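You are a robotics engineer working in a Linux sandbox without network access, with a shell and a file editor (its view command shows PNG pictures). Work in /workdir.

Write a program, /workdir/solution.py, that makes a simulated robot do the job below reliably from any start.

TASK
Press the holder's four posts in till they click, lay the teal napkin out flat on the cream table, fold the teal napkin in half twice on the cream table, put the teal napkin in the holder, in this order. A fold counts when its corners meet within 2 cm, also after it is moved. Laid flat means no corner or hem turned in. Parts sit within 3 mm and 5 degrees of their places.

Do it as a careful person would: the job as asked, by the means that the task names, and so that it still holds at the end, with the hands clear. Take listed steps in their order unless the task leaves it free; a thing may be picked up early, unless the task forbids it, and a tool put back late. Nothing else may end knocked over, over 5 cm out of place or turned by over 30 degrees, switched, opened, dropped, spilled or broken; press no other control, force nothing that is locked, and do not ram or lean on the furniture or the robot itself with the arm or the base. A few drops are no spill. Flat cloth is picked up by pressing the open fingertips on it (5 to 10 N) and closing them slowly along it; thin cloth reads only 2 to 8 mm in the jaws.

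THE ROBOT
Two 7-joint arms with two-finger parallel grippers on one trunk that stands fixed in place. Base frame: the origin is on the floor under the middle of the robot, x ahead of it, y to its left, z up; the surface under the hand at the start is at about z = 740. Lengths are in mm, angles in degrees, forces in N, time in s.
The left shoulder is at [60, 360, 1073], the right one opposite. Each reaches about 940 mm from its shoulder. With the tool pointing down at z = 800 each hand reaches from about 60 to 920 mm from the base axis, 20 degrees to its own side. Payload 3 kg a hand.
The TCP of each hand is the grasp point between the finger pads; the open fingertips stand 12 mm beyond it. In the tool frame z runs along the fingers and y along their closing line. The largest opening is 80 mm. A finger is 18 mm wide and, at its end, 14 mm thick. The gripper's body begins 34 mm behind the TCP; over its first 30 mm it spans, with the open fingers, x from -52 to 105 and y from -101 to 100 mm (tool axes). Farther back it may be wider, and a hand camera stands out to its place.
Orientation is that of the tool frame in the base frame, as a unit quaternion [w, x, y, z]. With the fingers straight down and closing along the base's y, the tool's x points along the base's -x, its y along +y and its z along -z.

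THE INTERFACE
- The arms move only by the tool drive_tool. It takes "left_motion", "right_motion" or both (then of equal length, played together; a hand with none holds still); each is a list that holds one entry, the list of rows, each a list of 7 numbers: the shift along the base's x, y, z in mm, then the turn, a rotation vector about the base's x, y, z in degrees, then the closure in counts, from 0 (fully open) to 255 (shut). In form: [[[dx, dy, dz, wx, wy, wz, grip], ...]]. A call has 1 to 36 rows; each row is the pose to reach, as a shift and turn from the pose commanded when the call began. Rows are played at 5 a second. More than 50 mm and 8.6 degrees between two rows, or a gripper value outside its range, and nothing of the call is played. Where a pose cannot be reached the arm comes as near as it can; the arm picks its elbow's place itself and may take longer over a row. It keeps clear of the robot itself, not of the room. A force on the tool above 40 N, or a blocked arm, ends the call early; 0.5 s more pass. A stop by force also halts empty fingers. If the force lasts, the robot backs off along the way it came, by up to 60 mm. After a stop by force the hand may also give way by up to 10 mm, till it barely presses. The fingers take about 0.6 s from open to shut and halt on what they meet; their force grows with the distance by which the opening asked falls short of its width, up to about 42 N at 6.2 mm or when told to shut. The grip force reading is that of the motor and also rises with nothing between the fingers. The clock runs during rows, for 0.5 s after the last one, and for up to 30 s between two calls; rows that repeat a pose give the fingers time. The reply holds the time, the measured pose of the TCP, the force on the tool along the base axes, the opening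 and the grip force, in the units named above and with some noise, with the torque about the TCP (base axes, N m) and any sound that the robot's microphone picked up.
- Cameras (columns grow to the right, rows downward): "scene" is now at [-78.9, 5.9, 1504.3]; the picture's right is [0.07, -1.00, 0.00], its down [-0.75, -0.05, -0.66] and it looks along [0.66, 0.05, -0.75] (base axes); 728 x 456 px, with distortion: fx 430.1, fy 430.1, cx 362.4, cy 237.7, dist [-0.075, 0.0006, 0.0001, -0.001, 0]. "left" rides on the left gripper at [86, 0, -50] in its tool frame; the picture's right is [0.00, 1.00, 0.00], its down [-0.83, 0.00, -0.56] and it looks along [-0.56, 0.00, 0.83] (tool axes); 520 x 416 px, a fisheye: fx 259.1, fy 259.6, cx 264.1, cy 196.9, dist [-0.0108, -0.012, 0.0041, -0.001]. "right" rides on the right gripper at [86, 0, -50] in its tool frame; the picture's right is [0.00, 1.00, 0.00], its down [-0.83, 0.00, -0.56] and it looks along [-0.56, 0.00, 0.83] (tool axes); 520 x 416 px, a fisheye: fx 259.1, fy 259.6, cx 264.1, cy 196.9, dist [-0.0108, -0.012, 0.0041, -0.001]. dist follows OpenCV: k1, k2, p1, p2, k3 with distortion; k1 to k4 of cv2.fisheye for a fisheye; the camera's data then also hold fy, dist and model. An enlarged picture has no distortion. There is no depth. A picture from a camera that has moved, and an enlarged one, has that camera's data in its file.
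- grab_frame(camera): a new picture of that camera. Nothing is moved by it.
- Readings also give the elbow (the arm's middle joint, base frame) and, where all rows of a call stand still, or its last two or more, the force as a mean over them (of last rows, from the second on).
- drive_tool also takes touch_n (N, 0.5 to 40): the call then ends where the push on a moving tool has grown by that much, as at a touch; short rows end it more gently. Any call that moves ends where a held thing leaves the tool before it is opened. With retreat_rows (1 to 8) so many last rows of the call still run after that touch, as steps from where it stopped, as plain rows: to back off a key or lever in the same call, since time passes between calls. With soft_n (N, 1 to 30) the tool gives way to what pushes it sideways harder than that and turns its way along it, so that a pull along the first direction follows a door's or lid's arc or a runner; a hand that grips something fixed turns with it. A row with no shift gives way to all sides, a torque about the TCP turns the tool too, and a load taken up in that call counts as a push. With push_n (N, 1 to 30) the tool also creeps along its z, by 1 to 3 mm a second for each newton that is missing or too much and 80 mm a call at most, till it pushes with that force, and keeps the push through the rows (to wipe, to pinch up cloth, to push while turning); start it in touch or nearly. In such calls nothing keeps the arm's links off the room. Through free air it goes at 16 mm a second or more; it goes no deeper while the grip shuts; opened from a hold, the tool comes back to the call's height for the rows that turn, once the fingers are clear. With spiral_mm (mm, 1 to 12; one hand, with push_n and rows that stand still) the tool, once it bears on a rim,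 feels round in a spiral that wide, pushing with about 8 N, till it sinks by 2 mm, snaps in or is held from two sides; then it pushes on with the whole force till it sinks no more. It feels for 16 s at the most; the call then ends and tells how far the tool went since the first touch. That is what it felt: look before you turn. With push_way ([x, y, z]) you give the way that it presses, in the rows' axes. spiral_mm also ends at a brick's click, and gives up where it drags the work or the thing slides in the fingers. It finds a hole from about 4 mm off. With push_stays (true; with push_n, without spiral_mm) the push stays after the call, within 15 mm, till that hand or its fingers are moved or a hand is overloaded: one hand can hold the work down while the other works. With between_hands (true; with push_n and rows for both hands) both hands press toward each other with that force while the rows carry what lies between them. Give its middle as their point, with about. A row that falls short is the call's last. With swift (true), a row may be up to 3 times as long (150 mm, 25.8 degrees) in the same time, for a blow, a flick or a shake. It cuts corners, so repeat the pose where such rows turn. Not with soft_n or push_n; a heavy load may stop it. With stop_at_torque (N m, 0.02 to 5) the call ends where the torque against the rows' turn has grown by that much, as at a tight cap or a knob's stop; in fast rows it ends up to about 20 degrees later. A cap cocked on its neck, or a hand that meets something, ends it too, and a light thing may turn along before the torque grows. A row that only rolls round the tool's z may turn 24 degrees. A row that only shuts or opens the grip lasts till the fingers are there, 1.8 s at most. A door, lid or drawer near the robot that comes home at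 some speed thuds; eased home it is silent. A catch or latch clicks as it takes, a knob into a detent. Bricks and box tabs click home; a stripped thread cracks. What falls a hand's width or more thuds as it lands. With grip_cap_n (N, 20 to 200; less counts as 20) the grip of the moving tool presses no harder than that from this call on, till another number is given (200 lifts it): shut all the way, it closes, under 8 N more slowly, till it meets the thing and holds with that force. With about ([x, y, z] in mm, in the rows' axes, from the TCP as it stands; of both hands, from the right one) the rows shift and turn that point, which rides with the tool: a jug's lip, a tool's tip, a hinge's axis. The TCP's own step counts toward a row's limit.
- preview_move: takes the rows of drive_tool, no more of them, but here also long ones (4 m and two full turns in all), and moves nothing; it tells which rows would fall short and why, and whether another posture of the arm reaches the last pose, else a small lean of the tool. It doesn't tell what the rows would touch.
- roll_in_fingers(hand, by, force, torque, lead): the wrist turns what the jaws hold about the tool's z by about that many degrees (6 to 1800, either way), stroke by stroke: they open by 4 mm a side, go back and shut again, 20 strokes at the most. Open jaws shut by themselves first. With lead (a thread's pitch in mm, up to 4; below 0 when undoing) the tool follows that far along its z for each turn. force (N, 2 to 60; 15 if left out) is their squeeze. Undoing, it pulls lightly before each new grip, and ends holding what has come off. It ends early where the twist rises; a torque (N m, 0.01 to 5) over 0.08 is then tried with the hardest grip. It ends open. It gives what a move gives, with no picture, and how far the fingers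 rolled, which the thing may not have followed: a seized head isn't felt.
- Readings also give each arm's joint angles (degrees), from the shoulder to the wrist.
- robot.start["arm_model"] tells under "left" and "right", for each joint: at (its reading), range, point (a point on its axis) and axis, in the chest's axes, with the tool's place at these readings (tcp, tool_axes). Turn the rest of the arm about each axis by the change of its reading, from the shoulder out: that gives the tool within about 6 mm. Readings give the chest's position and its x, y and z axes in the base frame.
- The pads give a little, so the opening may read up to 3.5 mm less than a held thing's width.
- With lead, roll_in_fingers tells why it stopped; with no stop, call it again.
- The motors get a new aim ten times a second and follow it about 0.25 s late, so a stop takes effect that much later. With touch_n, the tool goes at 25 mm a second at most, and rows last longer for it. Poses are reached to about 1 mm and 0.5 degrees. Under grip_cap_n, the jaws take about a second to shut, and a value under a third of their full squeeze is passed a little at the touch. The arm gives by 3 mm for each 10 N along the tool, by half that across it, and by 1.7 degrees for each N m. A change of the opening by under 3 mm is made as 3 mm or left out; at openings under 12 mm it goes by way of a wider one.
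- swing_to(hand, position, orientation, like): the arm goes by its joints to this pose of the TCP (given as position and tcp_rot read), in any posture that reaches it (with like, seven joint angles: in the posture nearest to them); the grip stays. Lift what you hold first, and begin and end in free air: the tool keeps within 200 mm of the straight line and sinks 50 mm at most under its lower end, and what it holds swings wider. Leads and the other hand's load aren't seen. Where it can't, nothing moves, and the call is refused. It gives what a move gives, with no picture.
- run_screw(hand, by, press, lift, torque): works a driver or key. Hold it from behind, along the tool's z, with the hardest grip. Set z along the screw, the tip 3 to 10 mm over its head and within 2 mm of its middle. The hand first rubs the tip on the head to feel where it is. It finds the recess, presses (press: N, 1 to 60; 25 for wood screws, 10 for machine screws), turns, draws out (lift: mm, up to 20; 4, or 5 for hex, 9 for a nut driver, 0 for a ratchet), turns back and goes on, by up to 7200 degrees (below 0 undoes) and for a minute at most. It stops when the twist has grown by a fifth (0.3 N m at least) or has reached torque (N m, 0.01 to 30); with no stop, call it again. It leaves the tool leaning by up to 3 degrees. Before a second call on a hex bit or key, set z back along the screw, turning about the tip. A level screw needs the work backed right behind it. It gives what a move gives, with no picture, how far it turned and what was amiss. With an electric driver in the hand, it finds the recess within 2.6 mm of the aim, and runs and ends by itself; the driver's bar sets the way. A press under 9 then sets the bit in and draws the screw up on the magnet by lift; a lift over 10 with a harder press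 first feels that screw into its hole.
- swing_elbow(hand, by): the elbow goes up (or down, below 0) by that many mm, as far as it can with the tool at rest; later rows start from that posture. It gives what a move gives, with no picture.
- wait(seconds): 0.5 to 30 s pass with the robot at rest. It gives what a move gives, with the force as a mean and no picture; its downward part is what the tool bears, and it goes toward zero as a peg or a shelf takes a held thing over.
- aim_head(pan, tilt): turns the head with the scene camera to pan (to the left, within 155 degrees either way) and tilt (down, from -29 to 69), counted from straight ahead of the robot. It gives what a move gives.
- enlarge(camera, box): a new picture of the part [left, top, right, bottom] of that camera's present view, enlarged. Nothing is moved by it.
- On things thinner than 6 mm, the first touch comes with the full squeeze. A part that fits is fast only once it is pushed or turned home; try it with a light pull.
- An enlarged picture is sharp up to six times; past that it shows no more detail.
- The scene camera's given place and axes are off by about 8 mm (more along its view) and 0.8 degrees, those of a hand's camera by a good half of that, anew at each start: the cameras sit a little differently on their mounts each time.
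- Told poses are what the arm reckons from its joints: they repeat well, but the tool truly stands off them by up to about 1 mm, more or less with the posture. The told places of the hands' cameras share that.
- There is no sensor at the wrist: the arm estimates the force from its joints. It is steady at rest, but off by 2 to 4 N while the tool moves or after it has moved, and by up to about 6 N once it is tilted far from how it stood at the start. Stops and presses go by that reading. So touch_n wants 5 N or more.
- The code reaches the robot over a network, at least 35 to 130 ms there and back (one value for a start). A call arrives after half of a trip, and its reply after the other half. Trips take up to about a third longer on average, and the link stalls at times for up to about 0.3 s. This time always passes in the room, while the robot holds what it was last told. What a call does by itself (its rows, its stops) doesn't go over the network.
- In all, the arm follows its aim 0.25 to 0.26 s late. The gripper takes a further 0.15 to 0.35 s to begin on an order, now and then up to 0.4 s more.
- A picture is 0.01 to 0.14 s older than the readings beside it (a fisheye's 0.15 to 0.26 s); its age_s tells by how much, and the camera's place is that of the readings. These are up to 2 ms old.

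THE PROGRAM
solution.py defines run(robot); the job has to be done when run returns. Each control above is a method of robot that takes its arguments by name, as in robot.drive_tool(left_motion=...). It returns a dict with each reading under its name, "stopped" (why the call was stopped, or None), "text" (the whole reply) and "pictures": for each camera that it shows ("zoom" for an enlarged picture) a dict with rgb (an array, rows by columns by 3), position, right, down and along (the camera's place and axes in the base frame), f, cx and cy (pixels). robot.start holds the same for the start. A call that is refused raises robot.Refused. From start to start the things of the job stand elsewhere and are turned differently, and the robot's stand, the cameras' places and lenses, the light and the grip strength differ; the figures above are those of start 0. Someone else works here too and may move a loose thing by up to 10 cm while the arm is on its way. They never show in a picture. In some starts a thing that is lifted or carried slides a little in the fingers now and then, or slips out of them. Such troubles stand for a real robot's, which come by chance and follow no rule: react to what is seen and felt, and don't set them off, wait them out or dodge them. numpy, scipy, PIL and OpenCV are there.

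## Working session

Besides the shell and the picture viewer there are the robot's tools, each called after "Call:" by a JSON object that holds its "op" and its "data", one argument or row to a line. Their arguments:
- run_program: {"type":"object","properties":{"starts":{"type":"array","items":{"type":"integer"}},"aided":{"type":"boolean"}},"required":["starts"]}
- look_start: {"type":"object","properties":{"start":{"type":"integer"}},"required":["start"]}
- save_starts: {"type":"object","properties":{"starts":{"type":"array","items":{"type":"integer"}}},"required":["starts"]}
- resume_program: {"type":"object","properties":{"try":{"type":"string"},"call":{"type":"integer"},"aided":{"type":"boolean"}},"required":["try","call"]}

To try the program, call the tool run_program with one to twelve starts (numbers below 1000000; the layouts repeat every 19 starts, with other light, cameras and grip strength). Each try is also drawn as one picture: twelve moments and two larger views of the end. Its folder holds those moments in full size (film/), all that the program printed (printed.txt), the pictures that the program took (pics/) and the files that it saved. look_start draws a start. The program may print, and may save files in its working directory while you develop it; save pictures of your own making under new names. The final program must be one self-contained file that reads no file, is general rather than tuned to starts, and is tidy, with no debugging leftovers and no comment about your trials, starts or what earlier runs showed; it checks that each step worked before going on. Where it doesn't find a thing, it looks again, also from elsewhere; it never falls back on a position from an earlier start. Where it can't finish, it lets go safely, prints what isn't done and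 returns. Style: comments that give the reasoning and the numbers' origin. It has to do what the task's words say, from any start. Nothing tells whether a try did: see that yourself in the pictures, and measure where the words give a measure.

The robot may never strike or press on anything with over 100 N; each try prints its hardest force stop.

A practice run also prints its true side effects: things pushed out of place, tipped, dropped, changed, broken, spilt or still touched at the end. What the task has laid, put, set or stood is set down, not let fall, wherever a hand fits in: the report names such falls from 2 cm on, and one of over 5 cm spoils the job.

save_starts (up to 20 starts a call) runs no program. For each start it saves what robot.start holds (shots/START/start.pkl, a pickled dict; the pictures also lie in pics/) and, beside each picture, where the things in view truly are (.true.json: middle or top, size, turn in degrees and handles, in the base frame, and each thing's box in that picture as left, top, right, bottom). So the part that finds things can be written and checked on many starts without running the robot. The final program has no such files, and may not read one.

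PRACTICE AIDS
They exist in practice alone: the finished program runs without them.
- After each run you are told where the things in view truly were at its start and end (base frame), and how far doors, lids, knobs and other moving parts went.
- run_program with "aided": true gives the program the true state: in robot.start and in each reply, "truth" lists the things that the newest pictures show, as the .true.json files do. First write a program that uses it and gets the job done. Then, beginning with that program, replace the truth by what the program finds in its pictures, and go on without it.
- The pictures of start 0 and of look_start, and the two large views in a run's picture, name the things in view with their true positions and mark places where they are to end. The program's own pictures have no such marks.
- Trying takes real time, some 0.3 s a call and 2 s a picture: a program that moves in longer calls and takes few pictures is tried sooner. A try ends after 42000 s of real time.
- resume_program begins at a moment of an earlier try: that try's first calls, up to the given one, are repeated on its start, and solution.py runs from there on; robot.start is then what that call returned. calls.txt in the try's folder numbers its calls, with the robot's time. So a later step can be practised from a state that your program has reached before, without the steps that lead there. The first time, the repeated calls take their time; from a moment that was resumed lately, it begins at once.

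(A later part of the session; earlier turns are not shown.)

View /workdir/v/a.png

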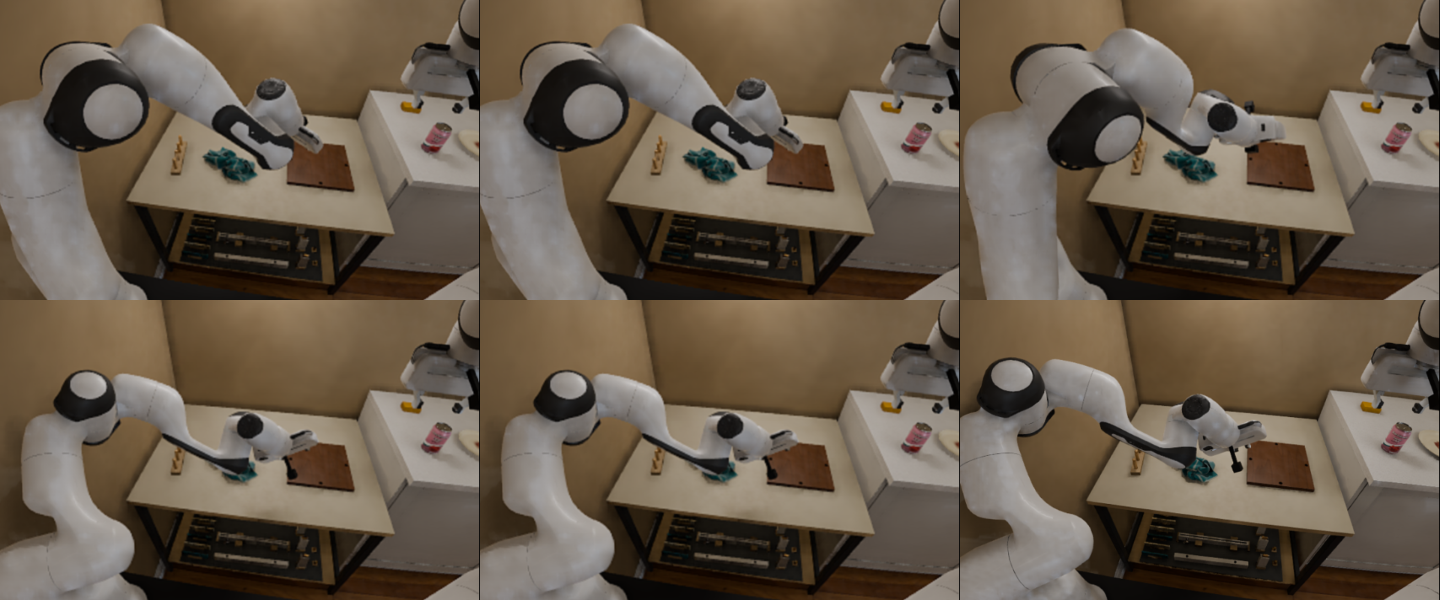

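```bash
cd /workdir; cat > src/x2.py <<'E'
def truth(rig,name):
    t=rig.now['truth']; t=t['things'] if isinstance(t,dict) else t
    return [x for x in t if x['name']==name]
def st(rig,h,tag): log(tag,h,'t',rig.now['time_s'],rig.pose(h),'F',rig.force(h),'w',rig.width(h),'gf',rig.now[h+'_grasp_force'],'elb',rig.now[h+'_elbow'],'j',rig.now[h+'_joint angles'])
def run(robot):
    rig=Rig(robot); t0=time.time()
    H=truth(rig,'napkin holder')[0]; B=truth(rig,'drilled block')[0]
    hp=[*H['centre'][:2],H['yaw']]
    holes=placed([[121,0],[0,121],[-121,0],[0,-121]],hp)
    holes=sorted(holes,key=lambda p:dist(p,SHOULDER['left'][:2]))
    posts=placed([[k,0] for k in(-75,-25,25,75)],[*B['centre'][:2],B['yaw']+90])
    rig.go({'right':Pose([430,-330,1250])})
    for k,(po,ho) in enumerate(zip(posts[:3],holes)):
        yaw=B['yaw']+90
        rig.go({'left':Pose(at(po,880),yaw)},opening=32)
        rig.go({'left':Pose(at(po,795),yaw)},rest=1); st(rig,'left','at post')
        rig.set_jaws(['left'],0); st(rig,'left','closed')
        rig.follow({'left':[Pose(at(po,820),yaw)]},speed=50); st(rig,'left','out')
        yaw2=bearing('left',ho)
        off=np.array([[0,0],[2.5,0],[0,0]][k])
        rig.follow({'left':[Pose(at(po,900),yaw),Pose(at(ho,900),yaw2),Pose(at(ho+off,830),yaw2)]}); st(rig,'left','over')
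        rig.look('left'); log(truth(rig,'beech post'))
        rig.go({'left':Pose(at(ho+off,812),yaw2)},rest=2); st(rig,'left','near')
        if k==0:
            for F in (3,5,8,12,18,25,30):
                r=rig.set_jaws(['left'],0,rest=6,push_n=F); st(rig,'left',f'push{F}'); log([l for l in r['text'].split('\n') if not l.startswith(('left_','right','chest','head','left j'))])
        else:
            r=rig.set_jaws(['left'],0,rest=2,push_n=30,spiral_mm=4); st(rig,'left','spiral'); log([l for l in r['text'].split('\n') if not l.startswith(('left_','right','chest','head','left j'))], [k for k in r if not k.startswith(('left','right'))])
        rig.set_jaws(['left'],32)
        rig.go({'left':rig.pose('left').at_height(900)})
        rig.look('left'); log([(p['centre'],p['tilt'],p['foot_top_z']) for p in truth(rig,'beech post')]); log(time.time()-t0)
E
python3 src/build.py x2.py
```

```text
330 lines
```

Call:
{"op": "run_program", "data": {
  "starts": [7],
  "aided": true
}}

```text
start 7: the program ran to its end; ended at 81 s after 40 calls; force stops 1, the hardest at 40 N; side effects: none; picture: runs/008_start7/film.png
truly, at the start (base frame, mm): napkin holder middle [490.0, -12.0, 749.0], turned 87.0 degrees; beech post middle [468.0, 519.0, 778.0], turned -102.0 degrees; beech post middle [517.0, 509.0, 778.0], turned -102.0 degrees; beech post middle [566.0, 498.0, 778.0], turned -102.0 degrees; beech post middle [614.0, 488.0, 778.0], turned -102.0 degrees; teal napkin middle [484.0, 291.0, 764.0], its own corners [[411.0, 277.0, 741.0], [541.0, 198.0, 746.0], [450.0, 296.0, 812.0], [418.0, 423.0, 741.0]], 18% lying open; cream table top [570.0, 120.0, 740.0], turned -90.0 degrees; holder top [490.0, -12.0, 758.0], turned 87.0 degrees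; drilled block middle [541.0, 504.0, 749.0], turned -102.0 degrees
truly, at the end (base frame, mm): napkin holder middle [490.0, -12.0, 749.0], turned 87.0 degrees; beech post middle [344.0, 0.0, 760.0], turned -87.0 degrees; beech post middle [497.0, 110.0, 779.0], turned -121.0 degrees; beech post middle [483.0, -133.0, 779.0], turned -140.0 degrees; beech post middle [614.0, 489.0, 778.0], turned -102.0 degrees; teal napkin middle [484.0, 291.0, 764.0], its own corners [[411.0, 277.0, 741.0], [541.0, 198.0, 746.0], [450.0, 296.0, 812.0], [418.0, 423.0, 741.0]], 18% lying open; cream table top [570.0, 120.0, 740.0], turned -90.0 degrees; holder top [490.0, -12.0, 758.0], turned 87.0 degrees; drink can ring pull middle [503.0, -523.0, 1024.0], turned to -0.0 degrees (shut 0.0, open 100.0); drink can middle [498.0, -520.0, 968.0], turned -120.0 degrees
truly, parts that move: drink can ring pull turns from 0 (shut) to 100 (open) degrees: -0 at the start, -0 to -0 on the way, -0 at the end
```

```bash
cd /workdir; cut -c1-420 runs/008_start7/log.txt;  python3 src/sheet.py 008 4 380 left right
```

```text
at post left t 6.7 <[468.7 518.9 795.7] yaw -12 lean [ 0.1 -0. ]> F [-0.4  1.   0.4] w 32.0 gf 0.1 elb [220.9, 415.2, 1352.0] j [-17.2, 16.8, -3.3, 148.1, 3.7, 15.1, -36.1]
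closed left t 8.3 <[468.5 519.3 795.7] yaw -12 lean [ 0.1 -0. ]> F [-0.5  0.3  0.7] w 14.0 gf 29.9 elb [220.9, 415.2, 1352.0] j [-17.3, 16.8, -3.3, 148.1, 3.7, 15.1, -36.2]
out left t 9.6 <[467.5 519.3 819.6] yaw -12 lean [0. 0.]> F [-0.5 -0.4 -0.4] w 14.0 gf 30.6 elb [200.2, 407.9, 1364.0] j [-16.8, 12.4, -4.1, 149.0, 2.7, 18.6, -35.5]
over left t 14.0 <[369.1  -6.2 830.6] yaw -50 lean [0.3 0. ]> F [-2.6 -0.2  0.9] w 14.0 gf 30.4 elb [197.9, 265.1, 1353.9] j [22.4, 16.9, 25.0, 140.9, -17.7, 24.5, 13.1]
[{'name': 'beech post', 'centre': [370.0, -5.0, 813.0], 'size': [14.0, 14.0, 69.0], 'yaw': -139.0, 'tilt': 0, 'foot_top_z': [779.0, 848.0]}, {'name': 'beech post', 'centre': [516.0, 509.0, 778.0], 'size': [14.0, 14.0, 69.0], 'yaw': -102.0, 'tilt': 0, 'foot_top_z': [744.0, 813.0]}, {'name': 'beech post', 'centre': [565.0, 498.0, 778.0], 'size': [14.0, 14.0, 69.0], 'yaw': -102.0, 'tilt': 0, 'foot_top_z': [744.0, 813.0]
near left t 15.2 <[369.1  -4.4 811.1] yaw -50 lean [-0.4 -0.1]> F [-1.3 -1.6  0.1] w 14.0 gf 30.0 elb [212.0, 258.9, 1344.0] j [23.4, 20.0, 23.2, 140.4, -20.0, 22.5, 14.0]
push3 left t 17.2 <[369.1  -4.6 809.7] yaw -50 lean [-0.3 -0. ]> F [-2.3  0.2  3.1] w 14.0 gf 29.6 elb [213.0, 258.1, 1343.0] j [23.6, 20.3, 23.0, 140.3, -20.2, 22.3, 14.2]
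['time_s: 17.2']
push5 left t 19.2 <[369.1  -4.7 809.7] yaw -50 lean [-0.3 -0. ]> F [-2.2  0.2  2.8] w 14.0 gf 29.9 elb [213.0, 258.1, 1343.0] j [23.7, 20.3, 22.9, 140.3, -20.2, 22.4, 14.2]
['time_s: 19.2']
push8 left t 21.1 <[369.1  -4.9 809.7] yaw -50 lean [-0.3 -0. ]> F [-3.3  1.6  8.7] w 14.0 gf 30.5 elb [213.0, 258.1, 1343.0] j [23.7, 20.3, 22.9, 140.2, -20.3, 22.4, 14.3]
['time_s: 21.1']
push12 left t 23.1 <[369.2  -5.3 809.5] yaw -50 lean [-0.3 -0. ]> F [-4.4  2.7 13.7] w 14.0 gf 30.2 elb [213.0, 258.1, 1343.0] j [23.8, 20.4, 22.9, 140.1, -20.3, 22.5, 14.4]
['time_s: 23.1']
push18 left t 25.1 <[369.4  -5.4 809.4] yaw -50 lean [-0.2 -0.2]> F [-5.   2.  18.5] w 14.0 gf 30.0 elb [213.0, 258.1, 1343.0] j [23.7, 20.4, 22.9, 140.2, -20.3, 22.2, 14.3]
['time_s: 25.1']
push25 left t 27.1 <[369.8  -6.  809.8] yaw -50 lean [ 0.1 -0.2]> F [-3.1  1.5 21.6] w 14.0 gf 29.6 elb [212.9, 257.1, 1343.0] j [23.9, 20.4, 22.6, 140.2, -20.6, 21.9, 14.6]
['time_s: 27.1']
push30 left t 29.0 <[370.3  -6.9 809.5] yaw -50 lean [ 0.1 -0.3]> F [-3.3  1.9 29.8] w 14.0 gf 30.2 elb [212.9, 256.9, 1341.9] j [24.1, 20.5, 22.5, 140.0, -20.7, 22.0, 14.7]
['time_s: 29.0']
[([345.0, 0.0, 760.0], 118, [736.0, 785.0]), ([516.0, 509.0, 778.0], 0, [744.0, 813.0]), ([565.0, 498.0, 778.0], 0, [744.0, 813.0]), ([614.0, 488.0, 778.0], 0, [744.0, 813.0])]
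37.7411744594574
at post left t 37.6 <[516.8 508.7 794.9] yaw -12 lean [0.  0.1]> F [-0.2  0.  -0.9] w 32.0 gf 0.1 elb [241.9, 414.0, 1338.0] j [-15.7, 21.0, -2.0, 140.2, 2.0, 18.8, -31.5]
closed left t 39.2 <[516.8 508.7 794.9] yaw -12 lean [0.  0.1]> F [-0.1  0.  -1. ] w 14.0 gf 30.4 elb [242.2, 414.0, 1339.1] j [-15.7, 21.0, -2.0, 140.2, 2.0, 18.8, -31.5]
out left t 40.6 <[516.8 509.  819.8] yaw -12 lean [0.  0.1]> F [ 0.   0.6 -1.2] w 13.0 gf 30.0 elb [223.9, 408.9, 1351.1] j [-15.5, 17.0, -2.3, 140.9, 1.5, 22.1, -31.2]
over left t 44.1 <[498.2 108.3 830.2] yaw -30 lean [-0.1 -0.3]> F [-1.  -0.3  0.3] w 13.0 gf 30.3 elb [229.0, 298.9, 1346.1] j [12.5, 19.0, 16.0, 136.1, -11.1, 26.0, 8.0]
[{'name': 'beech post', 'centre': [345.0, 0.0, 760.0], 'size': [14.0, 14.0, 69.0], 'yaw': -85.0, 'tilt': 118, 'foot_top_z': [736.0, 785.0]}, {'name': 'beech post', 'centre': [499.0, 109.0, 799.0], 'size': [14.0, 14.0, 69.0], 'yaw': -121.0, 'tilt': 0, 'foot_top_z': [764.0, 833.0]}, {'name': 'beech post', 'centre': [565.0, 499.0, 778.0], 'size': [14.0, 14.0, 69.0], 'yaw': -103.0, 'tilt': 0, 'foot_top_z': [744.0, 813.0]
      stop: stopped in row 2 (left hand): the force on the tool passed its limit at 40 N (the readings are from after the  {'left': <[499.4 109.4 823.5] yaw -30 lean [-0.1 -0.3]>}
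near left t 45.1 <[499.4 109.4 823.5] yaw -30 lean [-0.1 -0.3]> F [-1.1  0.2  1.3] w 13.0 gf 29.9 elb [234.1, 298.9, 1342.9] j [12.5, 20.0, 15.6, 135.8, -11.7, 25.2, 7.7]
      stop: stopped in row 3 (left hand): it sank and bears again, or is held from two sides; the commanded pose is now th {'left': <[496.7 107.1 804.7] yaw -30 lean [1.  0.3]>}
spiral left t 53.0 <[496.7 107.1 804.7] yaw -30 lean [1.  0.3]> F [-1.   1.1  0.6] w 13.3 gf 30.0 elb [243.0, 290.1, 1334.0] j [15.4, 22.5, 12.9, 135.8, -15.1, 22.2, 11.3]
['time_s: 53.0', 'the left tool went since the first touch: [-2.8, -2.3, -19.1]', 'heard: snap', 'stops so far: 1, the hardest at 40 N', 'stopped in row 3 (left hand): it sank and bears again, or is held from two sides; the commanded pose is now the measured one'] ['stopped', 'text', 'time_s', 'the left tool went since the first touch', 'chest position', 'chest axes', 'head pan, tilt', 'heard', 'stops so far', 'stopp
[([344.0, -1.0, 760.0], 117, [736.0, 785.0]), ([497.0, 110.0, 779.0], 0, [744.0, 813.0]), ([565.0, 499.0, 778.0], 0, [744.0, 813.0]), ([614.0, 488.0, 778.0], 0, [744.0, 813.0])]
66.21815991401672
at post left t 60.3 <[565.4 499.1 795.9] yaw -12 lean [-0.1  0. ]> F [-0.7  0.1 -0.6] w 32.2 gf 0.1 elb [263.0, 413.1, 1323.8] j [-14.1, 25.3, -1.2, 131.6, 1.0, 23.3, -27.8]
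closed left t 61.9 <[565.3 499.  796. ] yaw -12 lean [-0.1  0. ]> F [-0.6  0.  -0.6] w 14.0 gf 29.6 elb [263.0, 413.1, 1323.8] j [-14.1, 25.3, -1.2, 131.6, 1.0, 23.3, -27.8]
out left t 63.3 <[565.4 499.1 819.5] yaw -12 lean [-0.2  0. ]> F [-0.4 -0.6 -1. ] w 14.0 gf 30.3 elb [247.9, 408.9, 1336.1] j [-14.0, 21.8, -1.3, 132.2, 0.8, 26.1, -27.7]
over left t 68.0 <[ 483.2 -133.5  830. ] yaw -49 lean [ 0.1 -0.3]> F [ 0.1 -0.5  0.8] w 14.0 gf 30.0 elb [264.0, 203.0, 1274.1] j [31.3, 38.0, 19.4, 103.8, -18.1, 40.9, 11.2]
[{'name': 'beech post', 'centre': [344.0, -1.0, 760.0], 'size': [14.0, 14.0, 69.0], 'yaw': -86.0, 'tilt': 117, 'foot_top_z': [736.0, 785.0]}, {'name': 'beech post', 'centre': [497.0, 110.0, 779.0], 'size': [14.0, 14.0, 69.0], 'yaw': -121.0, 'tilt': 0, 'foot_top_z': [744.0, 813.0]}, {'name': 'beech post', 'centre': [485.0, -133.0, 813.0], 'size': [14.0, 14.0, 69.0], 'yaw': -140.0, 'tilt': 1, 'foot_top_z': [778.0, 847.
near left t 69.3 <[ 484.9 -132.5  811.9] yaw -49 lean [0.1 0.2]> F [-0.5 -0.8  0. ] w 14.0 gf 30.0 elb [270.0, 198.0, 1264.0] j [32.0, 40.1, 18.5, 103.0, -18.9, 40.0, 11.6]
      stop: stopped in row 3 (left hand): it sank and bears again, or is held from two sides; the commanded pose is now th {'left': <[ 480.9 -134.7  795.3] yaw -49 lean [ 0.2 -0.1]>}
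spiral left t 77.9 <[ 480.9 -134.7  795.3] yaw -49 lean [ 0.2 -0.1]> F [-1.1  1.   3.5] w 14.0 gf 30.1 elb [273.0, 192.7, 1256.0] j [32.9, 41.9, 17.7, 103.0, -19.5, 38.0, 12.4]
['time_s: 77.9', 'the left tool went since the first touch: [-4.1, -2.2, -14.6]', 'heard: snap', 'stops so far: 1, the hardest at 40 N', 'stopped in row 3 (left hand): it sank and bears again, or is held from two sides; the commanded pose is now the measured one'] ['stopped', 'text', 'time_s', 'the left tool went since the first touch', 'chest position', 'chest axes', 'head pan, tilt', 'heard', 'stops so far', 'stopp
[([344.0, 0.0, 760.0], 117, [736.0, 784.0]), ([497.0, 110.0, 779.0], 0, [744.0, 813.0]), ([483.0, -133.0, 779.0], 0, [744.0, 813.0]), ([614.0, 489.0, 778.0], 0, [744.0, 813.0])]
94.5493893623352
6 pictures
```

View /workdir/v/a.png

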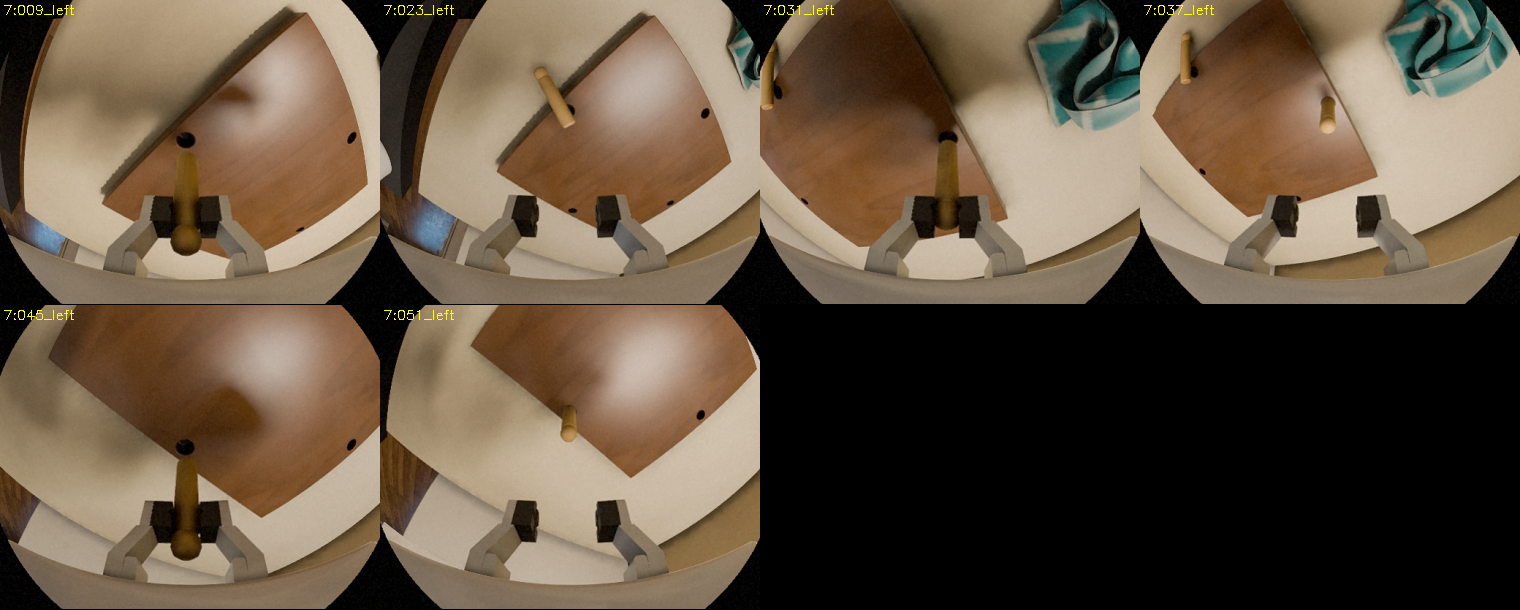

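```bash
cd /workdir; cat > src/dev.py <<'E'
import sys,glob,json,pickle,os
sys.path.insert(0,'/workdir/src')
import numpy as np, cv2
def load_mod():
    import types
    m=types.ModuleType('sol')
    src='\n'.join(open(p).read() for p in sorted(glob.glob('/workdir/src/[a-y]_*.py')))
    open('/tmp/sol_dev.py','w').write(src)
    exec(compile(src,'/tmp/sol_dev.py','exec'),m.__dict__); m.log=lambda *a: (print(*a) if os.environ.get('V') else None)
    return m
def pic(path):
    path=path[:-4] if path.endswith('.png') else path
    p=json.load(open(path+'.json'))
    for k in ('position','right','down','along','dist'):
        if k in p: p[k]=np.array(p[k],float)
    p['rgb']=cv2.imread(path+'.png')[...,::-1].copy(); return p
def sheet(ims,cols,W=None,name='a'):
    out=[]
    for im in ims:
        im=np.asarray(im)
        if im.dtype==bool: im=im.astype(np.uint8)*255
        if im.ndim==2: im=np.dstack([im]*3)
        im=np.clip(im,0,255).astype(np.uint8)
        if W: im=cv2.resize(im,None,fx=W/im.shape[1],fy=W/im.shape[1],interpolation=cv2.INTER_AREA)
        out.append(im)
    H=max(i.shape[0] for i in out); Wd=max(i.shape[1] for i in out)
    o=np.zeros((H*((len(out)+cols-1)//cols),Wd*cols,3),np.uint8)
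    for k,im in enumerate(out): o[k//cols*H:k//cols*H+im.shape[0],k%cols*Wd:k%cols*Wd+im.shape[1]]=im
    cv2.imwrite(f'/workdir/v/{name}.png',o[...,::-1])
from layouts import layout, rect
E
python3 - <<'E'
import sys; sys.path.insert(0,'/workdir/src')
from dev import *
S=load_mod()
np.set_printoptions(precision=2)
def ch(im):
    l=np.log(im.astype(np.float32)+4); return np.dstack([l[...,0]-l[...,1],l[...,1]-l[...,2],l[...,1]])
ims=[]
for i in range(19):
  for cam in ('scene','left'):
    L=layout(i); v=S.View(pic(f'shots/{i}/pics/000_{cam}'))
    c=ch(cv2.GaussianBlur(v.rgb,(0,0),1))
    t=L['cream table']['top']
    def smp(p): return np.median(v.sample(np.array(p,float)[None,None]+np.random.randn(1,20,3)*[4,4,0],c)[0],0)
    T=smp([t[0]-250,t[1]+150,740])
    if i<8: print(i,cam,'table',T,'far',smp([t[0]+250,t[1]+200,740])-T,'holder',smp(L['napkin holder']['centre'])-T,'block',smp(L['drilled block']['centre'])-T,'wall',smp([t[0]-200,t[1]+600,740])-T,'nap',smp(L['teal napkin']['centre'])-T)
    if i in (0,6,7): 
        d=c-T; ims+= [v.rgb,128+d[...,0]*400,128+d[...,1]*250]
sheet(ims[:12],3,440)
E
```

```text
0 scene table [0.08 0.22 4.94] far [-0.01 -0.01  0.05] holder [ 0.26  0.17 -0.78] block [ 0.17  0.3  -0.34] wall [ 0.15  0.28 -0.57] nap [-0.56 -0.15 -0.69]
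0 left table [0.09 0.2  5.09] far [-0.01 -0.02  0.02] holder [ 0.41  0.55 -0.98] block [ 0.16  0.28 -0.24] wall [ 0.16  0.3  -0.48] nap [-0.33 -0.05 -0.57]
1 scene table [0.14 0.16 4.95] far [-0.02 -0.02  0.08] holder [ 0.34  0.28 -0.89] block [ 0.04  0.07 -0.28] wall [ 0.17  0.31 -0.62] nap [-0.28  0.02 -0.89]
1 left table [0.11 0.17 4.92] far [-0.01 -0.02  0.09] holder [ 0.42  0.49 -0.98] block [ 0.14  0.19 -0.23] wall [ 0.16  0.3  -0.53] nap [-0.55 -0.07 -1.32]
2 scene table [0.08 0.14 4.9 ] far [-0.02 -0.03  0.09] holder [ 0.31  0.22 -0.82] block [ 0.12  0.17 -0.13] wall [ 0.15  0.27 -0.45] nap [-0.91 -0.14 -0.48]
2 left table [0.1  0.14 5.11] far [-0.02 -0.03  0.12] holder [ 0.38  0.39 -0.87] block [ 0.26  0.5  -0.58] wall [ 0.15  0.25 -0.35] nap [-0.7  -0.08 -0.95]
3 scene table [0.15 0.26 4.99] far [-0.02 -0.05  0.07] holder [ 0.23  0.12 -0.79] block [ 0.15  0.29 -0.3 ] wall [ 0.13  0.26 -0.42] nap [-0.33 -0.08 -0.89]
3 left table [0.08 0.2  5.09] far [-0.03 -0.05  0.1 ] holder [ 0.37  0.5  -0.88] block [ 0.19  0.38 -0.3 ] wall [ 0.13  0.28 -0.33] nap [-1.59 -0.11 -0.93]
4 scene table [0.16 0.26 4.81] far [0.01 0.02 0.03] holder [ 0.46  0.65 -1.41] block [ 0.15  0.25 -0.41] wall [ 0.17  0.31 -0.55] nap [-0.93 -0.14 -1.46]
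4 left table [0.15 0.21 4.99] far [ 0.   -0.01  0.1 ] holder [ 0.41  0.56 -1.3 ] block [ 0.14  0.21 -0.11] wall [ 0.15  0.3  -0.42] nap [-0.43 -0.1  -1.03]
5 scene table [0.1  0.17 5.09] far [-0.   -0.    0.02] holder [ 0.46  0.67 -1.33] block [ 0.27  0.56 -0.65] wall [ 0.22  0.42 -0.89] nap [-0.55 -0.08 -0.9 ]
5 left table [0.08 0.18 4.99] far [-0.   -0.02  0.03] holder [-0.08 -0.18 -4.99] block [-0.08 -0.18 -4.99] wall [ 0.21  0.43 -0.85] nap [-1.57 -0.02 -1.17]
6 scene table [0.09 0.18 5.15] far [ 0.   -0.01  0.  ] holder [ 0.28  0.18 -0.7 ] block [ 0.27  0.51 -0.54] wall [ 0.18  0.29 -0.5 ] nap [-0.41 -0.1  -0.61]
6 left table [0.11 0.13 5.23] far [-0.01 -0.01  0.03] holder [ 0.42  0.51 -0.9 ] block [ 0.27  0.53 -0.46] wall [ 0.17  0.28 -0.4 ] nap [-1.09 -0.09 -0.58]
7 scene table [0.13 0.23 5.03] far [-0.01 -0.02  0.06] holder [ 0.15  0.04 -0.34] block [ 0.14  0.23 -0.21] wall [ 0.17  0.36 -0.51] nap [-1.24 -0.09 -0.74]
7 left table [0.12 0.18 5.14] far [-0.01 -0.02  0.04] holder [ 0.43  0.61 -0.95] block [ 0.13  0.23 -0.2 ] wall [ 0.17  0.35 -0.52] nap [-1.36 -0.08 -0.79]
```

View /workdir/v/a.png

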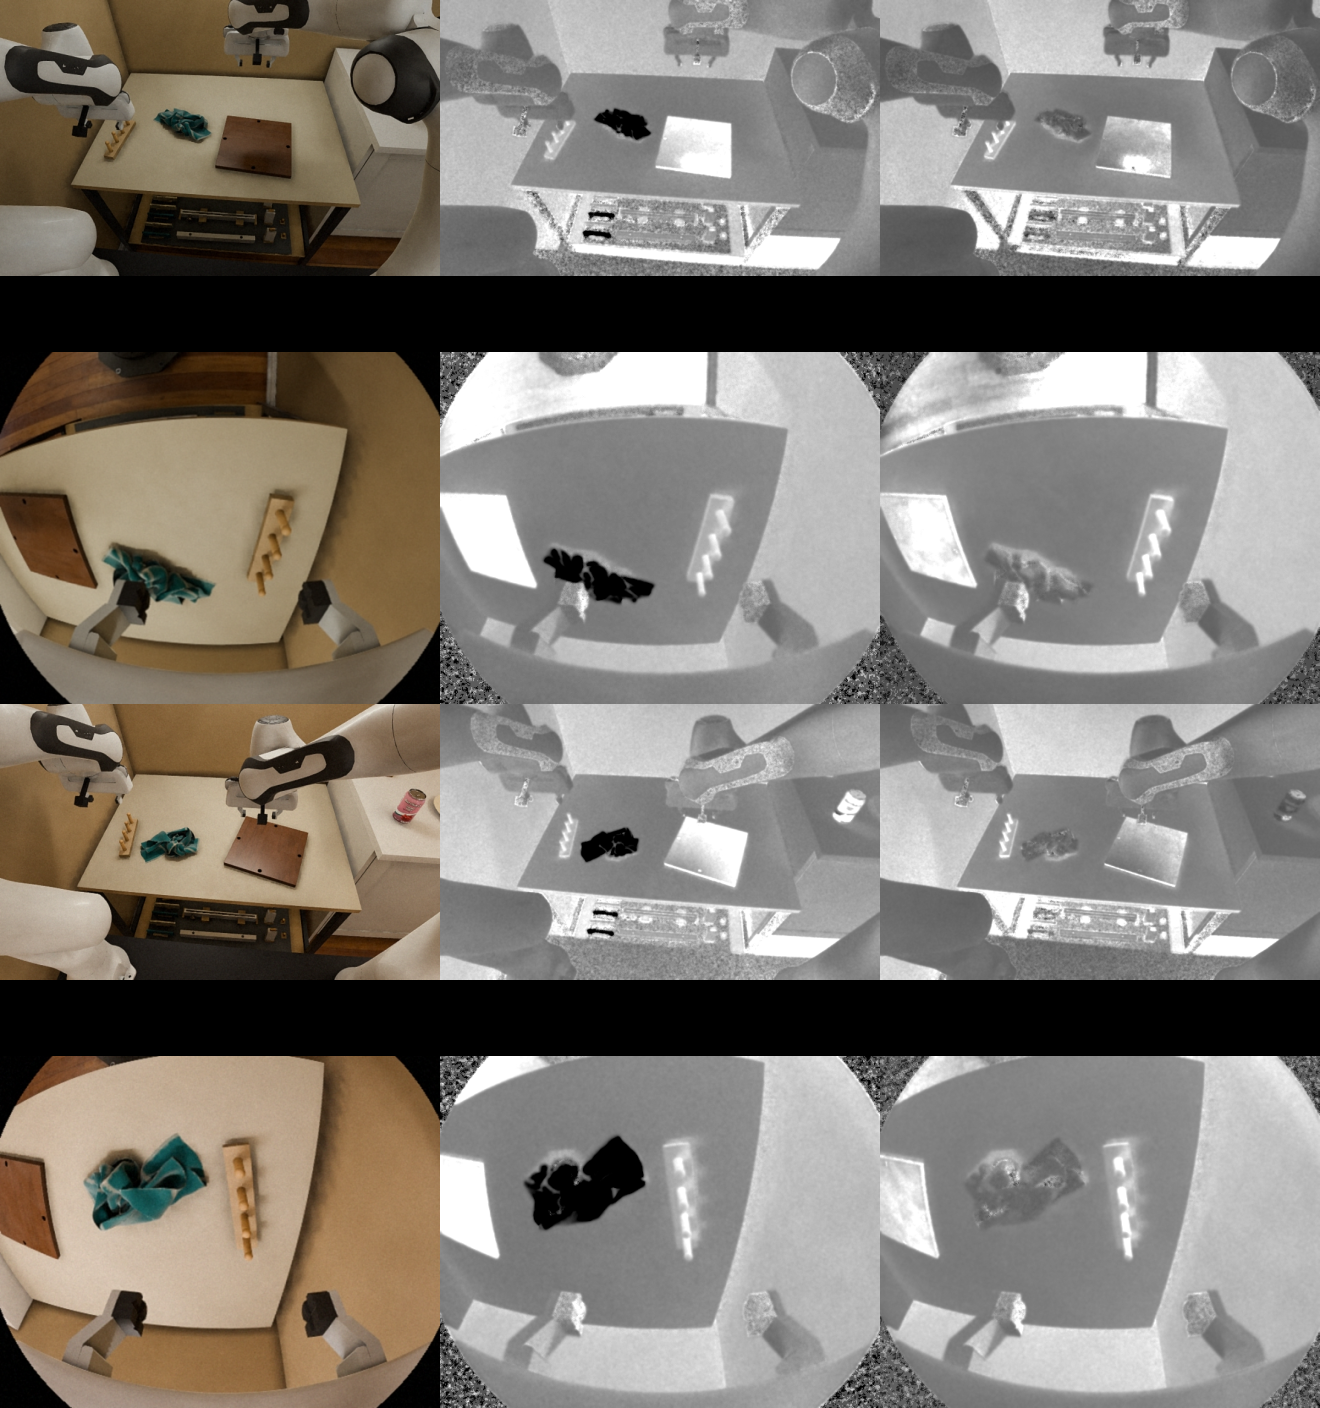

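```bash
cd /workdir; cat > src/b_vision.py <<'E'
# ---- The things, as measured on them ----
TABLE_SIZE = (690.0, 990.0)
HOLDER_SIDE, HOLDER_Z = 270.0, 758.0
HOLES = 121.0 * np.array([[1, 0], [0, 1], [-1, 0], [0, -1]])   # one in the middle of each side
HOLE_RADIUS = 7.3
BLOCK_SIZE, BLOCK_Z = (200.0, 40.0), 758.0
SEATS = np.array([[-75.0, 0], [-25, 0], [25, 0], [75, 0]])     # the posts' places in the block
POST_RADIUS, POST_LENGTH, POST_FOOT_Z = 7.0, 69.0, 744.0       # block and holder take 14 mm of it
POST_TOP_Z = POST_FOOT_Z + POST_LENGTH
# What the description gives for the cameras' mount errors: degrees, then mm.
MOUNT_SPREAD = {"scene": np.repeat([0.8, 8.0], 3), "left": np.repeat([0.5, 5.0], 3),
                "right": np.repeat([0.5, 5.0], 3)}


# ---- Finding the rigid things ----

def tints(view, cream=np.zeros(3), blur=0.7):
    """Log red/green, log green/blue and log brightness, each less the table's own value.

    Ratios hardly change in shadow, and taking the table as zero removes a camera's
    colour cast. In the first, teal is under -0.3, beech near 0.17, the holder near 0.35.
    """
    logs = np.log(cv2.GaussianBlur(view.rgb.astype(np.float32), (0, 0), blur) + 4.0)
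    out = np.dstack([logs[..., 0] - logs[..., 1], logs[..., 1] - logs[..., 2], logs[..., 1]])
    return (out - cream).astype(np.float32)


def seen(view, points, margin=4):
    """Which points fall into the picture; a hand camera's own fingers and dark rim are left out."""
    uv = view.project(points)
    inside = np.all((uv > margin) & (uv < view.size - margin), axis=-1)
    if view.picture.get("model") == "fisheye":
        xy = (uv - view.middle) / view.focal
        # The fingertips begin 0.25 rad under the axis; the lens is dark beyond 1.05 rad.
        inside &= (xy[..., 1] < 0.24) & (np.linalg.norm(xy, axis=-1) < 1.0)
    return inside


def cream_of(view, area):
    """The table's tints in this camera: it fills most of that area, so the median is its own."""
    chart = Chart(np.mean(area, 0), 500.0, 8.0)
    grid = chart.grid(TABLE_Z)
    return np.median(view.sample(grid, tints(view))[chart.mask(area) & seen(view, grid)], axis=0)


def best_rectangle(chart, score, size, angles, rim=0.0):
    """The pose at which a rectangle covers the most score, and its mean score there.

    With a rim, the score in a band that wide round it counts against it.
    """
    best = (-np.inf, None)
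    half = math.ceil((math.hypot(*size) / 2 + 1.5 * rim) / chart.step) * chart.step
    stencil = Chart((0, 0), half, chart.step)
    for angle in angles:
        inner = stencil.mask(placed(rectangle(*size), (0, 0, angle)))
        band = stencil.mask(placed(rectangle(size[0] + 2 * rim, size[1] + 2 * rim), (0, 0, angle))) & ~inner
        kernel = inner / inner.sum() - band / max(band.sum(), 1)
        fit = cv2.filter2D(score.astype(np.float32), -1, kernel.astype(np.float32), borderType=cv2.BORDER_CONSTANT)
        _, value, _, cell = cv2.minMaxLoc(fit)
        if value > best[0]:
            best = (value, np.array([*chart.places(cell), angle]))
    return best[1], best[0]


def find_table(view, cream):
    chart = Chart((680.0, 50.0), np.array([560.0, 680.0]), 4.0)
    t = view.sample(chart.grid(TABLE_Z), tints(view, cream, 1.2))
    # The walls are yellower by 0.3, the counter is bluer by 0.12, the table's front is darker.
    top = (np.abs(t[..., 0]) < 0.06) & (t[..., 1] > -0.075) & (t[..., 1] < 0.12) & (t[..., 2] > -0.3)
    pose, share = best_rectangle(chart, top, TABLE_SIZE, np.arange(-8.0, 8.1, 1.0))
    return pose if share > 0.5 else None


def find_holder(view, cream, table):
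    chart = Chart(table, np.array([370.0, 520.0]), 3.0)
    grid = chart.grid(HOLDER_Z - 5)
    t = view.sample(grid, tints(view, cream))
    wood = (t[..., 0] > 0.1) & (t[..., 2] < -0.25) & chart.mask(placed(rectangle(*TABLE_SIZE), table))
    pose, share = best_rectangle(chart, wood & seen(view, grid), (HOLDER_SIDE,) * 2, np.arange(-45.0, 45.0, 2.0), 20.0)
    return pose if share > 0.4 else None


def find_hole(view, guess, reach):
    """The middle of the dark hole within `reach` of a guess, or None."""
    if not seen(view, at(guess, HOLDER_Z), 12):
        return None
    chart = Chart(guess, reach + 15.0, 0.5)
    light = np.log(view.sample(chart.grid(HOLDER_Z)).astype(np.float32).mean(2) + 6.0)
    radius = np.hypot(*(np.indices((51, 51)) - 25)) * chart.step
    disc, ring = radius < HOLE_RADIUS - 1, (radius > HOLE_RADIUS + 1.5) & (radius < 12.5)
    contrast = cv2.filter2D(light, -1, (ring / ring.sum() - disc / disc.sum()).astype(np.float32))
    contrast[np.linalg.norm(chart.grid(0)[..., :2] - guess[:2], axis=-1) > reach] = 0
    _, value, _, cell = cv2.minMaxLoc(contrast)
    if value < 0.25:
        return None
    # The rim is where it gets lighter outward; a circle through it is not misled by a shiny bottom.
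    spokes = np.array([heading(a) for a in range(0, 360, 12)])
    steps = np.arange(3.0, 11.6, 0.25)
    rays = chart.places(cell) + spokes[:, None] * steps[:, None]
    profile = view.sample(np.dstack([rays, np.full(rays.shape[:2], HOLDER_Z)]), view.rgb.astype(np.float32)).mean(2)
    rim = rays[np.arange(len(spokes)), ndimage.gaussian_filter1d(profile, 3.0, order=1, mode="nearest").argmax(1)]
    fit = optimize.least_squares(lambda c: np.linalg.norm(rim - c[:2], axis=1) - c[2],
                                 [*chart.places(cell), HOLE_RADIUS], loss="cauchy", f_scale=0.4)
    return fit.x[:2] if abs(fit.x[2] - HOLE_RADIUS) < 1.3 and np.median(np.abs(fit.fun)) < 0.7 else None


def holes_in(view, holder, reach):
    """{number: place} of the holes that this view shows."""
    found = {k: find_hole(view, guess, reach) for k, guess in enumerate(placed(HOLES, holder))}
    return {k: place for k, place in found.items() if place is not None}


def pose_through(model, places, guess):
    """The pose that lays a thing's own points on these places; one point keeps the guessed angle."""
    model, places = np.array(model), np.array(places)
    return optimize.least_squares(lambda q: np.r_[(placed(model, q) - places).ravel(), 0.01 * (q[2] - guess[2])],
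                                  guess).x


def fit_mounts(sightings, holder):
    """The cameras' mount errors and the holder's pose from (camera, picture, hole, pixel) sightings."""
    cameras = sorted({s[0] for s in sightings})

    def misfit(x):
        holes = placed(HOLES, x[:3])
        errors = {c: x[3 + 6 * i:9 + 6 * i] for i, c in enumerate(cameras)}
        # The told poses are good to about 0.7 mm, which weighs the holes against the spreads.
        out = [(View(picture, errors[c]).on_level(pixel, HOLDER_Z)[0] - holes[k]) / 0.7
               for c, picture, k, pixel in sightings]
        return np.concatenate(out + [errors[c] / MOUNT_SPREAD[c] for c in cameras])

    fit = optimize.least_squares(misfit, np.r_[holder, np.zeros(6 * len(cameras))], loss="soft_l1", f_scale=2.0)
    log("   mounts", {c: fit.x[3 + 6 * i:9 + 6 * i] for i, c in enumerate(cameras)}, "rms", round(0.7 * np.sqrt(np.mean(fit.fun[:2 * len(sightings)] ** 2)), 2), "n", len(sightings), "holder", fit.x[:3])  # DEV
    return {c: fit.x[3 + 6 * i:9 + 6 * i] for i, c in enumerate(cameras)}, fit.x[:3]


def post_outline(view, foot, top):
    """The outline, in pixels, of a post from its flat foot to its round top."""
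    axis = unit(np.subtract(top, foot))
    across = unit(np.cross(axis, [0.3, 0.5, 0.8]))
    turns = np.linspace(0, 2 * np.pi, 16, endpoint=False)[:, None]
    ring = np.cos(turns) * across + np.sin(turns) * np.cross(axis, across)
    ball = top - POST_RADIUS * axis
    points = [foot + POST_RADIUS * ring] + [ball + POST_RADIUS * (math.cos(a) * ring + math.sin(a) * axis)
                                            for a in (0.0, 0.5, 1.0, 1.5)]
    return cv2.convexHull(view.project(np.vstack(points)).astype(np.float32))[:, 0]


def beech_map(view, cream):
    """How like beech each pixel is, 0 to 1. Shadows on the table are tinted too, but darker for it."""
    t = tints(view, cream)
    return np.clip((t[..., 0] + 0.5 * t[..., 1] + 0.22 * np.minimum(t[..., 2], 0)) / 0.2, 0, 1) * (t[..., 0] < 0.42)


def find_block(view, cream, table, holder):
    chart = Chart(table, np.array([360.0, 510.0]), 2.5)
    grid = chart.grid(BLOCK_Z - 6)
    free = chart.mask(placed(rectangle(TABLE_SIZE[0] - 8, TABLE_SIZE[1] - 8), table)) & seen(view, grid)
    free &= ~chart.mask(placed(rectangle(HOLDER_SIDE + 24, HOLDER_SIDE + 24), holder))
    score = view.sample(grid, beech_map(view, cream)) * free
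    pose, share = best_rectangle(chart, score, BLOCK_SIZE, np.arange(-90.0, 90.0, 3.0), 14.0)
    return pose if share > 0.35 else None


def box_edges(view, feature, pose, size, top_z, reach):
    """Points (place, side) of a flat box's outline, where the feature falls off outward."""
    corners = placed(rectangle(*size), pose)
    steps = np.arange(-reach, reach + 0.01, 0.25)
    found = []
    for side in range(4):
        a, b = corners[side], corners[(side + 1) % 4]
        out = -left_of(unit(b - a))
        # Where the camera sees the side face, the outline is that face's lower edge.
        z = TABLE_Z if (view.eye[:2] - a) @ out > 0 else top_z
        count = int(dist(a, b) / 4)
        feet = a + np.linspace(0.08, 0.92, count)[:, None] * (b - a)
        lines = feet[:, None] + steps[:, None] * out
        lines = np.dstack([lines, np.full(lines.shape[:2], z)])
        fall = -ndimage.gaussian_filter1d(view.sample(lines, feature), 3.0, order=1, mode="nearest")
        fall = ndimage.uniform_filter1d(fall, 3, axis=0)
        for row, i in enumerate(fall.argmax(1)):
            if 0 < i < len(steps) - 1 and fall[row, i] > 0.012 and seen(view, lines[row, i]):
                found.append((lines[row, i, :2], side))
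    return found


def refine_block(view, cream, pose):
    """The block's pose from its outline in a close view, or None if the outline isn't there."""
    feature = beech_map(view, cream)
    for reach in (12.0, 5.0, 3.0):
        edges = box_edges(view, feature, pose, BLOCK_SIZE, BLOCK_Z, reach)
        if len(edges) < 40:
            return None
        points, sides = np.array([e[0] for e in edges]), np.array([e[1] for e in edges])
        halves = np.where(sides % 2 == 0, BLOCK_SIZE[1], BLOCK_SIZE[0]) / 2

        def misfit(q):
            outward = np.array([heading(q[2] - 90 + 90 * s) for s in range(4)])[sides]
            return np.sum((points - q[:2]) * outward, axis=1) - halves

        fit = optimize.least_squares(misfit, pose, loss="cauchy", f_scale=0.6)
        pose = fit.x
    on_line = np.abs(fit.fun) < 1.2
    log("   block", pose, "inliers", [int(on_line[sides == s].sum()) for s in range(4)], "of", len(edges), "bias", [round(float(np.median(fit.fun[sides == s])), 1) for s in range(4) if (sides == s).any()])  # DEV
    return pose if on_line.sum() >= 35 and on_line[sides % 2 == 1].sum() >= 3 else None
E
cat > /tmp/t1.py <<'E'
import sys; sys.path.insert(0,'/workdir/src')
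from dev import *
import time
S=load_mod()
np.set_printoptions(precision=1)
AREA=np.array([[450,-300],[900,-300],[900,450],[450,450.]])
for d in sorted(glob.glob('/workdir/runs/007_*')):
    n=int(d.split('start')[1]); L=layout(n%19); t0=time.time()
    sc=S.View(pic(glob.glob(d+'/pics/003_scene.png')[0]))
    cream={'scene':S.cream_of(sc,AREA)}
    table=S.find_table(sc,cream['scene']); holder=S.find_holder(sc,cream['scene'],table); block=S.find_block(sc,cream['scene'],table,holder)
    H=L['napkin holder']; B=L['drilled block']
    Ht=np.array([*H['centre'][:2],S.wrap(H['yaw'],90)]); Bt=np.array([*B['centre'][:2],B['yaw']+90]); Tt=np.array([*L['cream table']['top'][:2],0])
    print(n,'table',table-Tt,'holder',holder-Ht,'block',block-Bt,round(time.time()-t0,1))
    sight=[]
    fs={h:sorted(glob.glob(d+f'/pics/*_{h}.png'))[1:] for h in S.HANDS}
    for h in ('right','left'):
        for j,f in enumerate(fs[h][:4]):
            v=S.View(pic(f))
            if h not in cream: cream[h]=S.cream_of(v,S.placed(S.rectangle(*S.TABLE_SIZE),table))
            ho=S.holes_in(v,holder,30 if not sight else 15)
            if not sight: holder=S.pose_through([S.HOLES[k] for k in ho],list(ho.values()),holder)
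            print(h,len(ho),end='; ')
            sight+=[(h,v.picture,k,v.project(S.at(p,758))) for k,p in ho.items()]
    ho=S.holes_in(sc,holder,30); print('scene',len(ho))
    sight+=[('scene',sc.picture,k,sc.project(S.at(p,758))) for k,p in ho.items()]
    m,hp=S.fit_mounts(sight,holder); print('  holder err',hp-Ht)
    sc=S.View(sc.picture,m.get('scene',np.zeros(6)))
    table=S.find_table(sc,cream['scene']); holder=S.find_holder(sc,cream['scene'],table); block=S.find_block(sc,cream['scene'],table,holder)
    print('  cal: table',table-Tt,'holder',holder-Ht,'block',block-Bt)
    for f in fs['left'][4:]:
        for e in (np.zeros(6),m['left']):
            v=S.View(pic(f),e); b=S.refine_block(v,cream['left'],block)
            print('   block',None if b is None else b-Bt)
E
V=1 python3 /tmp/t1.py
```

```text
0 table [ -8. -12.  -1.] holder [-11.  -9.   1.] block [ -7.5 -13.   -2. ] 0.7
right 4; right 4; right 4; right 3; left 4; left 3; left 4; left 3; scene 4
   mounts {'left': array([ 0.4,  0.3,  0. , -0.4,  1.3, -3.6]), 'right': array([ 0.1, -0.1,  0.1, -8.8,  0.8,  0.7]), 'scene': array([ 0.1, -0.6, -0.3,  3.4, -3. , 11.4])} rms 0.45 n 33 holder [604.1 -82.   -5.7]
  holder err [ 0.1 -0.   0.3]
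  cal: table [ 0. -4.  0.] holder [ 0. -1.  1.] block [-2.  -7.5 -2. ]
   block [596.  454.1  -7.7] inliers [49, 0, 50, 10] of 115 bias [-0.2, -2.0, -0.5, -0.0]
   block [ 4.  -1.9 -0.7]
   block [592.8 455.7  -7.5] inliers [50, 1, 49, 10] of 116 bias [-0.0, -1.3, -0.0, -0.2]
   block [ 0.8 -0.3 -0.5]
   block [591.7 455.4  -7.8] inliers [50, 7, 25, 0] of 103 bias [-0.2, -0.1, -0.9, -3.1]
   block [-0.3 -0.6 -0.8]
   block [593.  456.1  -7.7] inliers [50, 1, 37, 9] of 106 bias [-0.0, -1.4, -0.2, -0.2]
   block [ 1.   0.1 -0.7]
18 table [-14.   2.  -1.] holder [-17.   2.   0.] block [-11.5  -0.5   0. ] 0.7
right 4; right 3; right 4; right 4; left 4; left 4; left 4; left 3; scene 4
   mounts {'left': array([ 0.2,  0.2, -0.6, -3.3,  0.2, 12. ]), 'right': array([ 0.3,  0.1,  0.1,  4.1, -2.1,  1.9]), 'scene': array([ -0.2,   0.1,  -0.5,   2.6, -11.7,  12.6])} rms 0.57 n 34 holder [ 729.5 -228.6   -0.6]
  holder err [ 0.5 -0.6  0.4]
  cal: table [-2. -2.  1.] holder [-2. -2.  0.] block [-2. -7.  0.]
   block None
   block None
   block None
   block None
24 table [-12.  10.  -1.] holder [-17.   5.  -2.] block [-13.   7.   0.] 0.7
right 4; right 4; right 4; right 4; left 4; left 4; left 4; left 4; scene 4
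   mounts {'left': array([-0.2,  0.4,  0.2,  2.1,  2.2,  1.5]), 'right': array([ 0. ,  0.1, -0.5, -1.3,  0.8, -2.1]), 'scene': array([ 0.2,  0.2, -0.4,  6.4, -3.8, 12.8])} rms 0.59 n 36 holder [ 602.  -277.8    6.6]
  holder err [-0.  -0.8 -0.4]
  cal: table [ 0. -2.  0.] holder [-2. -1. -2.] block [-1. -5.  0.]
   block [386.8 369.3  35.9] inliers [50, 0, 50, 9] of 114 bias [0.7, -1.8, 0.5, -0.0]
   block [-4.2 -3.7 -0.1]
   block [390.4 372.9  35.7] inliers [49, 6, 33, 9] of 113 bias [0.5, -0.9, 1.0, -0.3]
   block [-0.6 -0.1 -0.3]
   block [387.9 370.3  35.8] inliers [42, 1, 50, 10] of 116 bias [0.5, -2.1, 0.5, -0.1]
   block [-3.1 -2.7 -0.2]
   block [391.2 373.8  36. ] inliers [39, 0, 49, 9] of 113 bias [0.7, -1.5, 0.5, -0.2]
   block [ 0.2  0.8 -0. ]
7 table [ 26. -14.   0.] holder [ 38. -10.   0.] block [ 5.  -5.5  0. ] 0.7Traceback (most recent call last):
  File "/tmp/t1.py", line 22, in <module>
    if not sight: holder=S.pose_through([S.HOLES[k] for k in ho],list(ho.values()),holder)
                         ~~~~~~~~~~~~~~^^^^^^^^^^^^^^^^^^^^^^^^^^^^^^^^^^^^^^^^^^^^^^^^^^^
  File "/tmp/sol_dev.py", line 414, in pose_through
    return optimize.least_squares(lambda q: np.r_[(placed(model, q) - places).ravel(), 0.01 * (q[2] - guess[2])],
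           ~~~~~~~~~~~~~~~~~~~~~~^^^^^^^^^^^^^^^^^^^^^^^^^^^^^^^^^^^^^^^^^^^^^^^^^^^^^^^^^^^^^^^^^^^^^^^^^^^^^^^^
                                  guess).x
                                  ^^^^^^
    return func(*args, **kwargs)
    vector_fun = VectorFunction(
        fun_wrapped,
    ...<6 lines>...
        workers=workers
    )
    self._update_fun()
    ~~~~~~~~~~~~~~~~^^
    self.f = self.fun_wrapped(xp_copy(self.x))
             ~~~~~~~~~~~~~~~~^^^^^^^^^^^^^^^^^
    return np.atleast_1d(self.fun(x))
                         ~~~~~~~~^^^
    return self.f(x, *self.args, **self.kwargs)
           ~~~~~~^^^^^^^^^^^^^^^^^^^^^^^^^^^^^^
  File "/tmp/sol_dev.py", line 414, in <lambda>
    return optimize.least_squares(lambda q: np.r_[(placed(model, q) - places).ravel(), 0.01 * (q[2] - guess[2])],
                                                   ~~~~~~^^^^^^^^^^
  File "/tmp/sol_dev.py", line 69, in placed
    return np.asarray(pose[:2]) + np.asarray(points, float) @ np.array([u, left_of(u)])
                                  ~~~~~~~~~~~~~~~~~~~~~~~~~~^~~~~~~~~~~~~~~~~~~~~~~~~~~
ValueError: matmul: Input operand 1 has a mismatch in its core dimension 0, with gufunc signature (n?,k),(k,m?)->(n?,m?) (size 2 is different from 0)
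```

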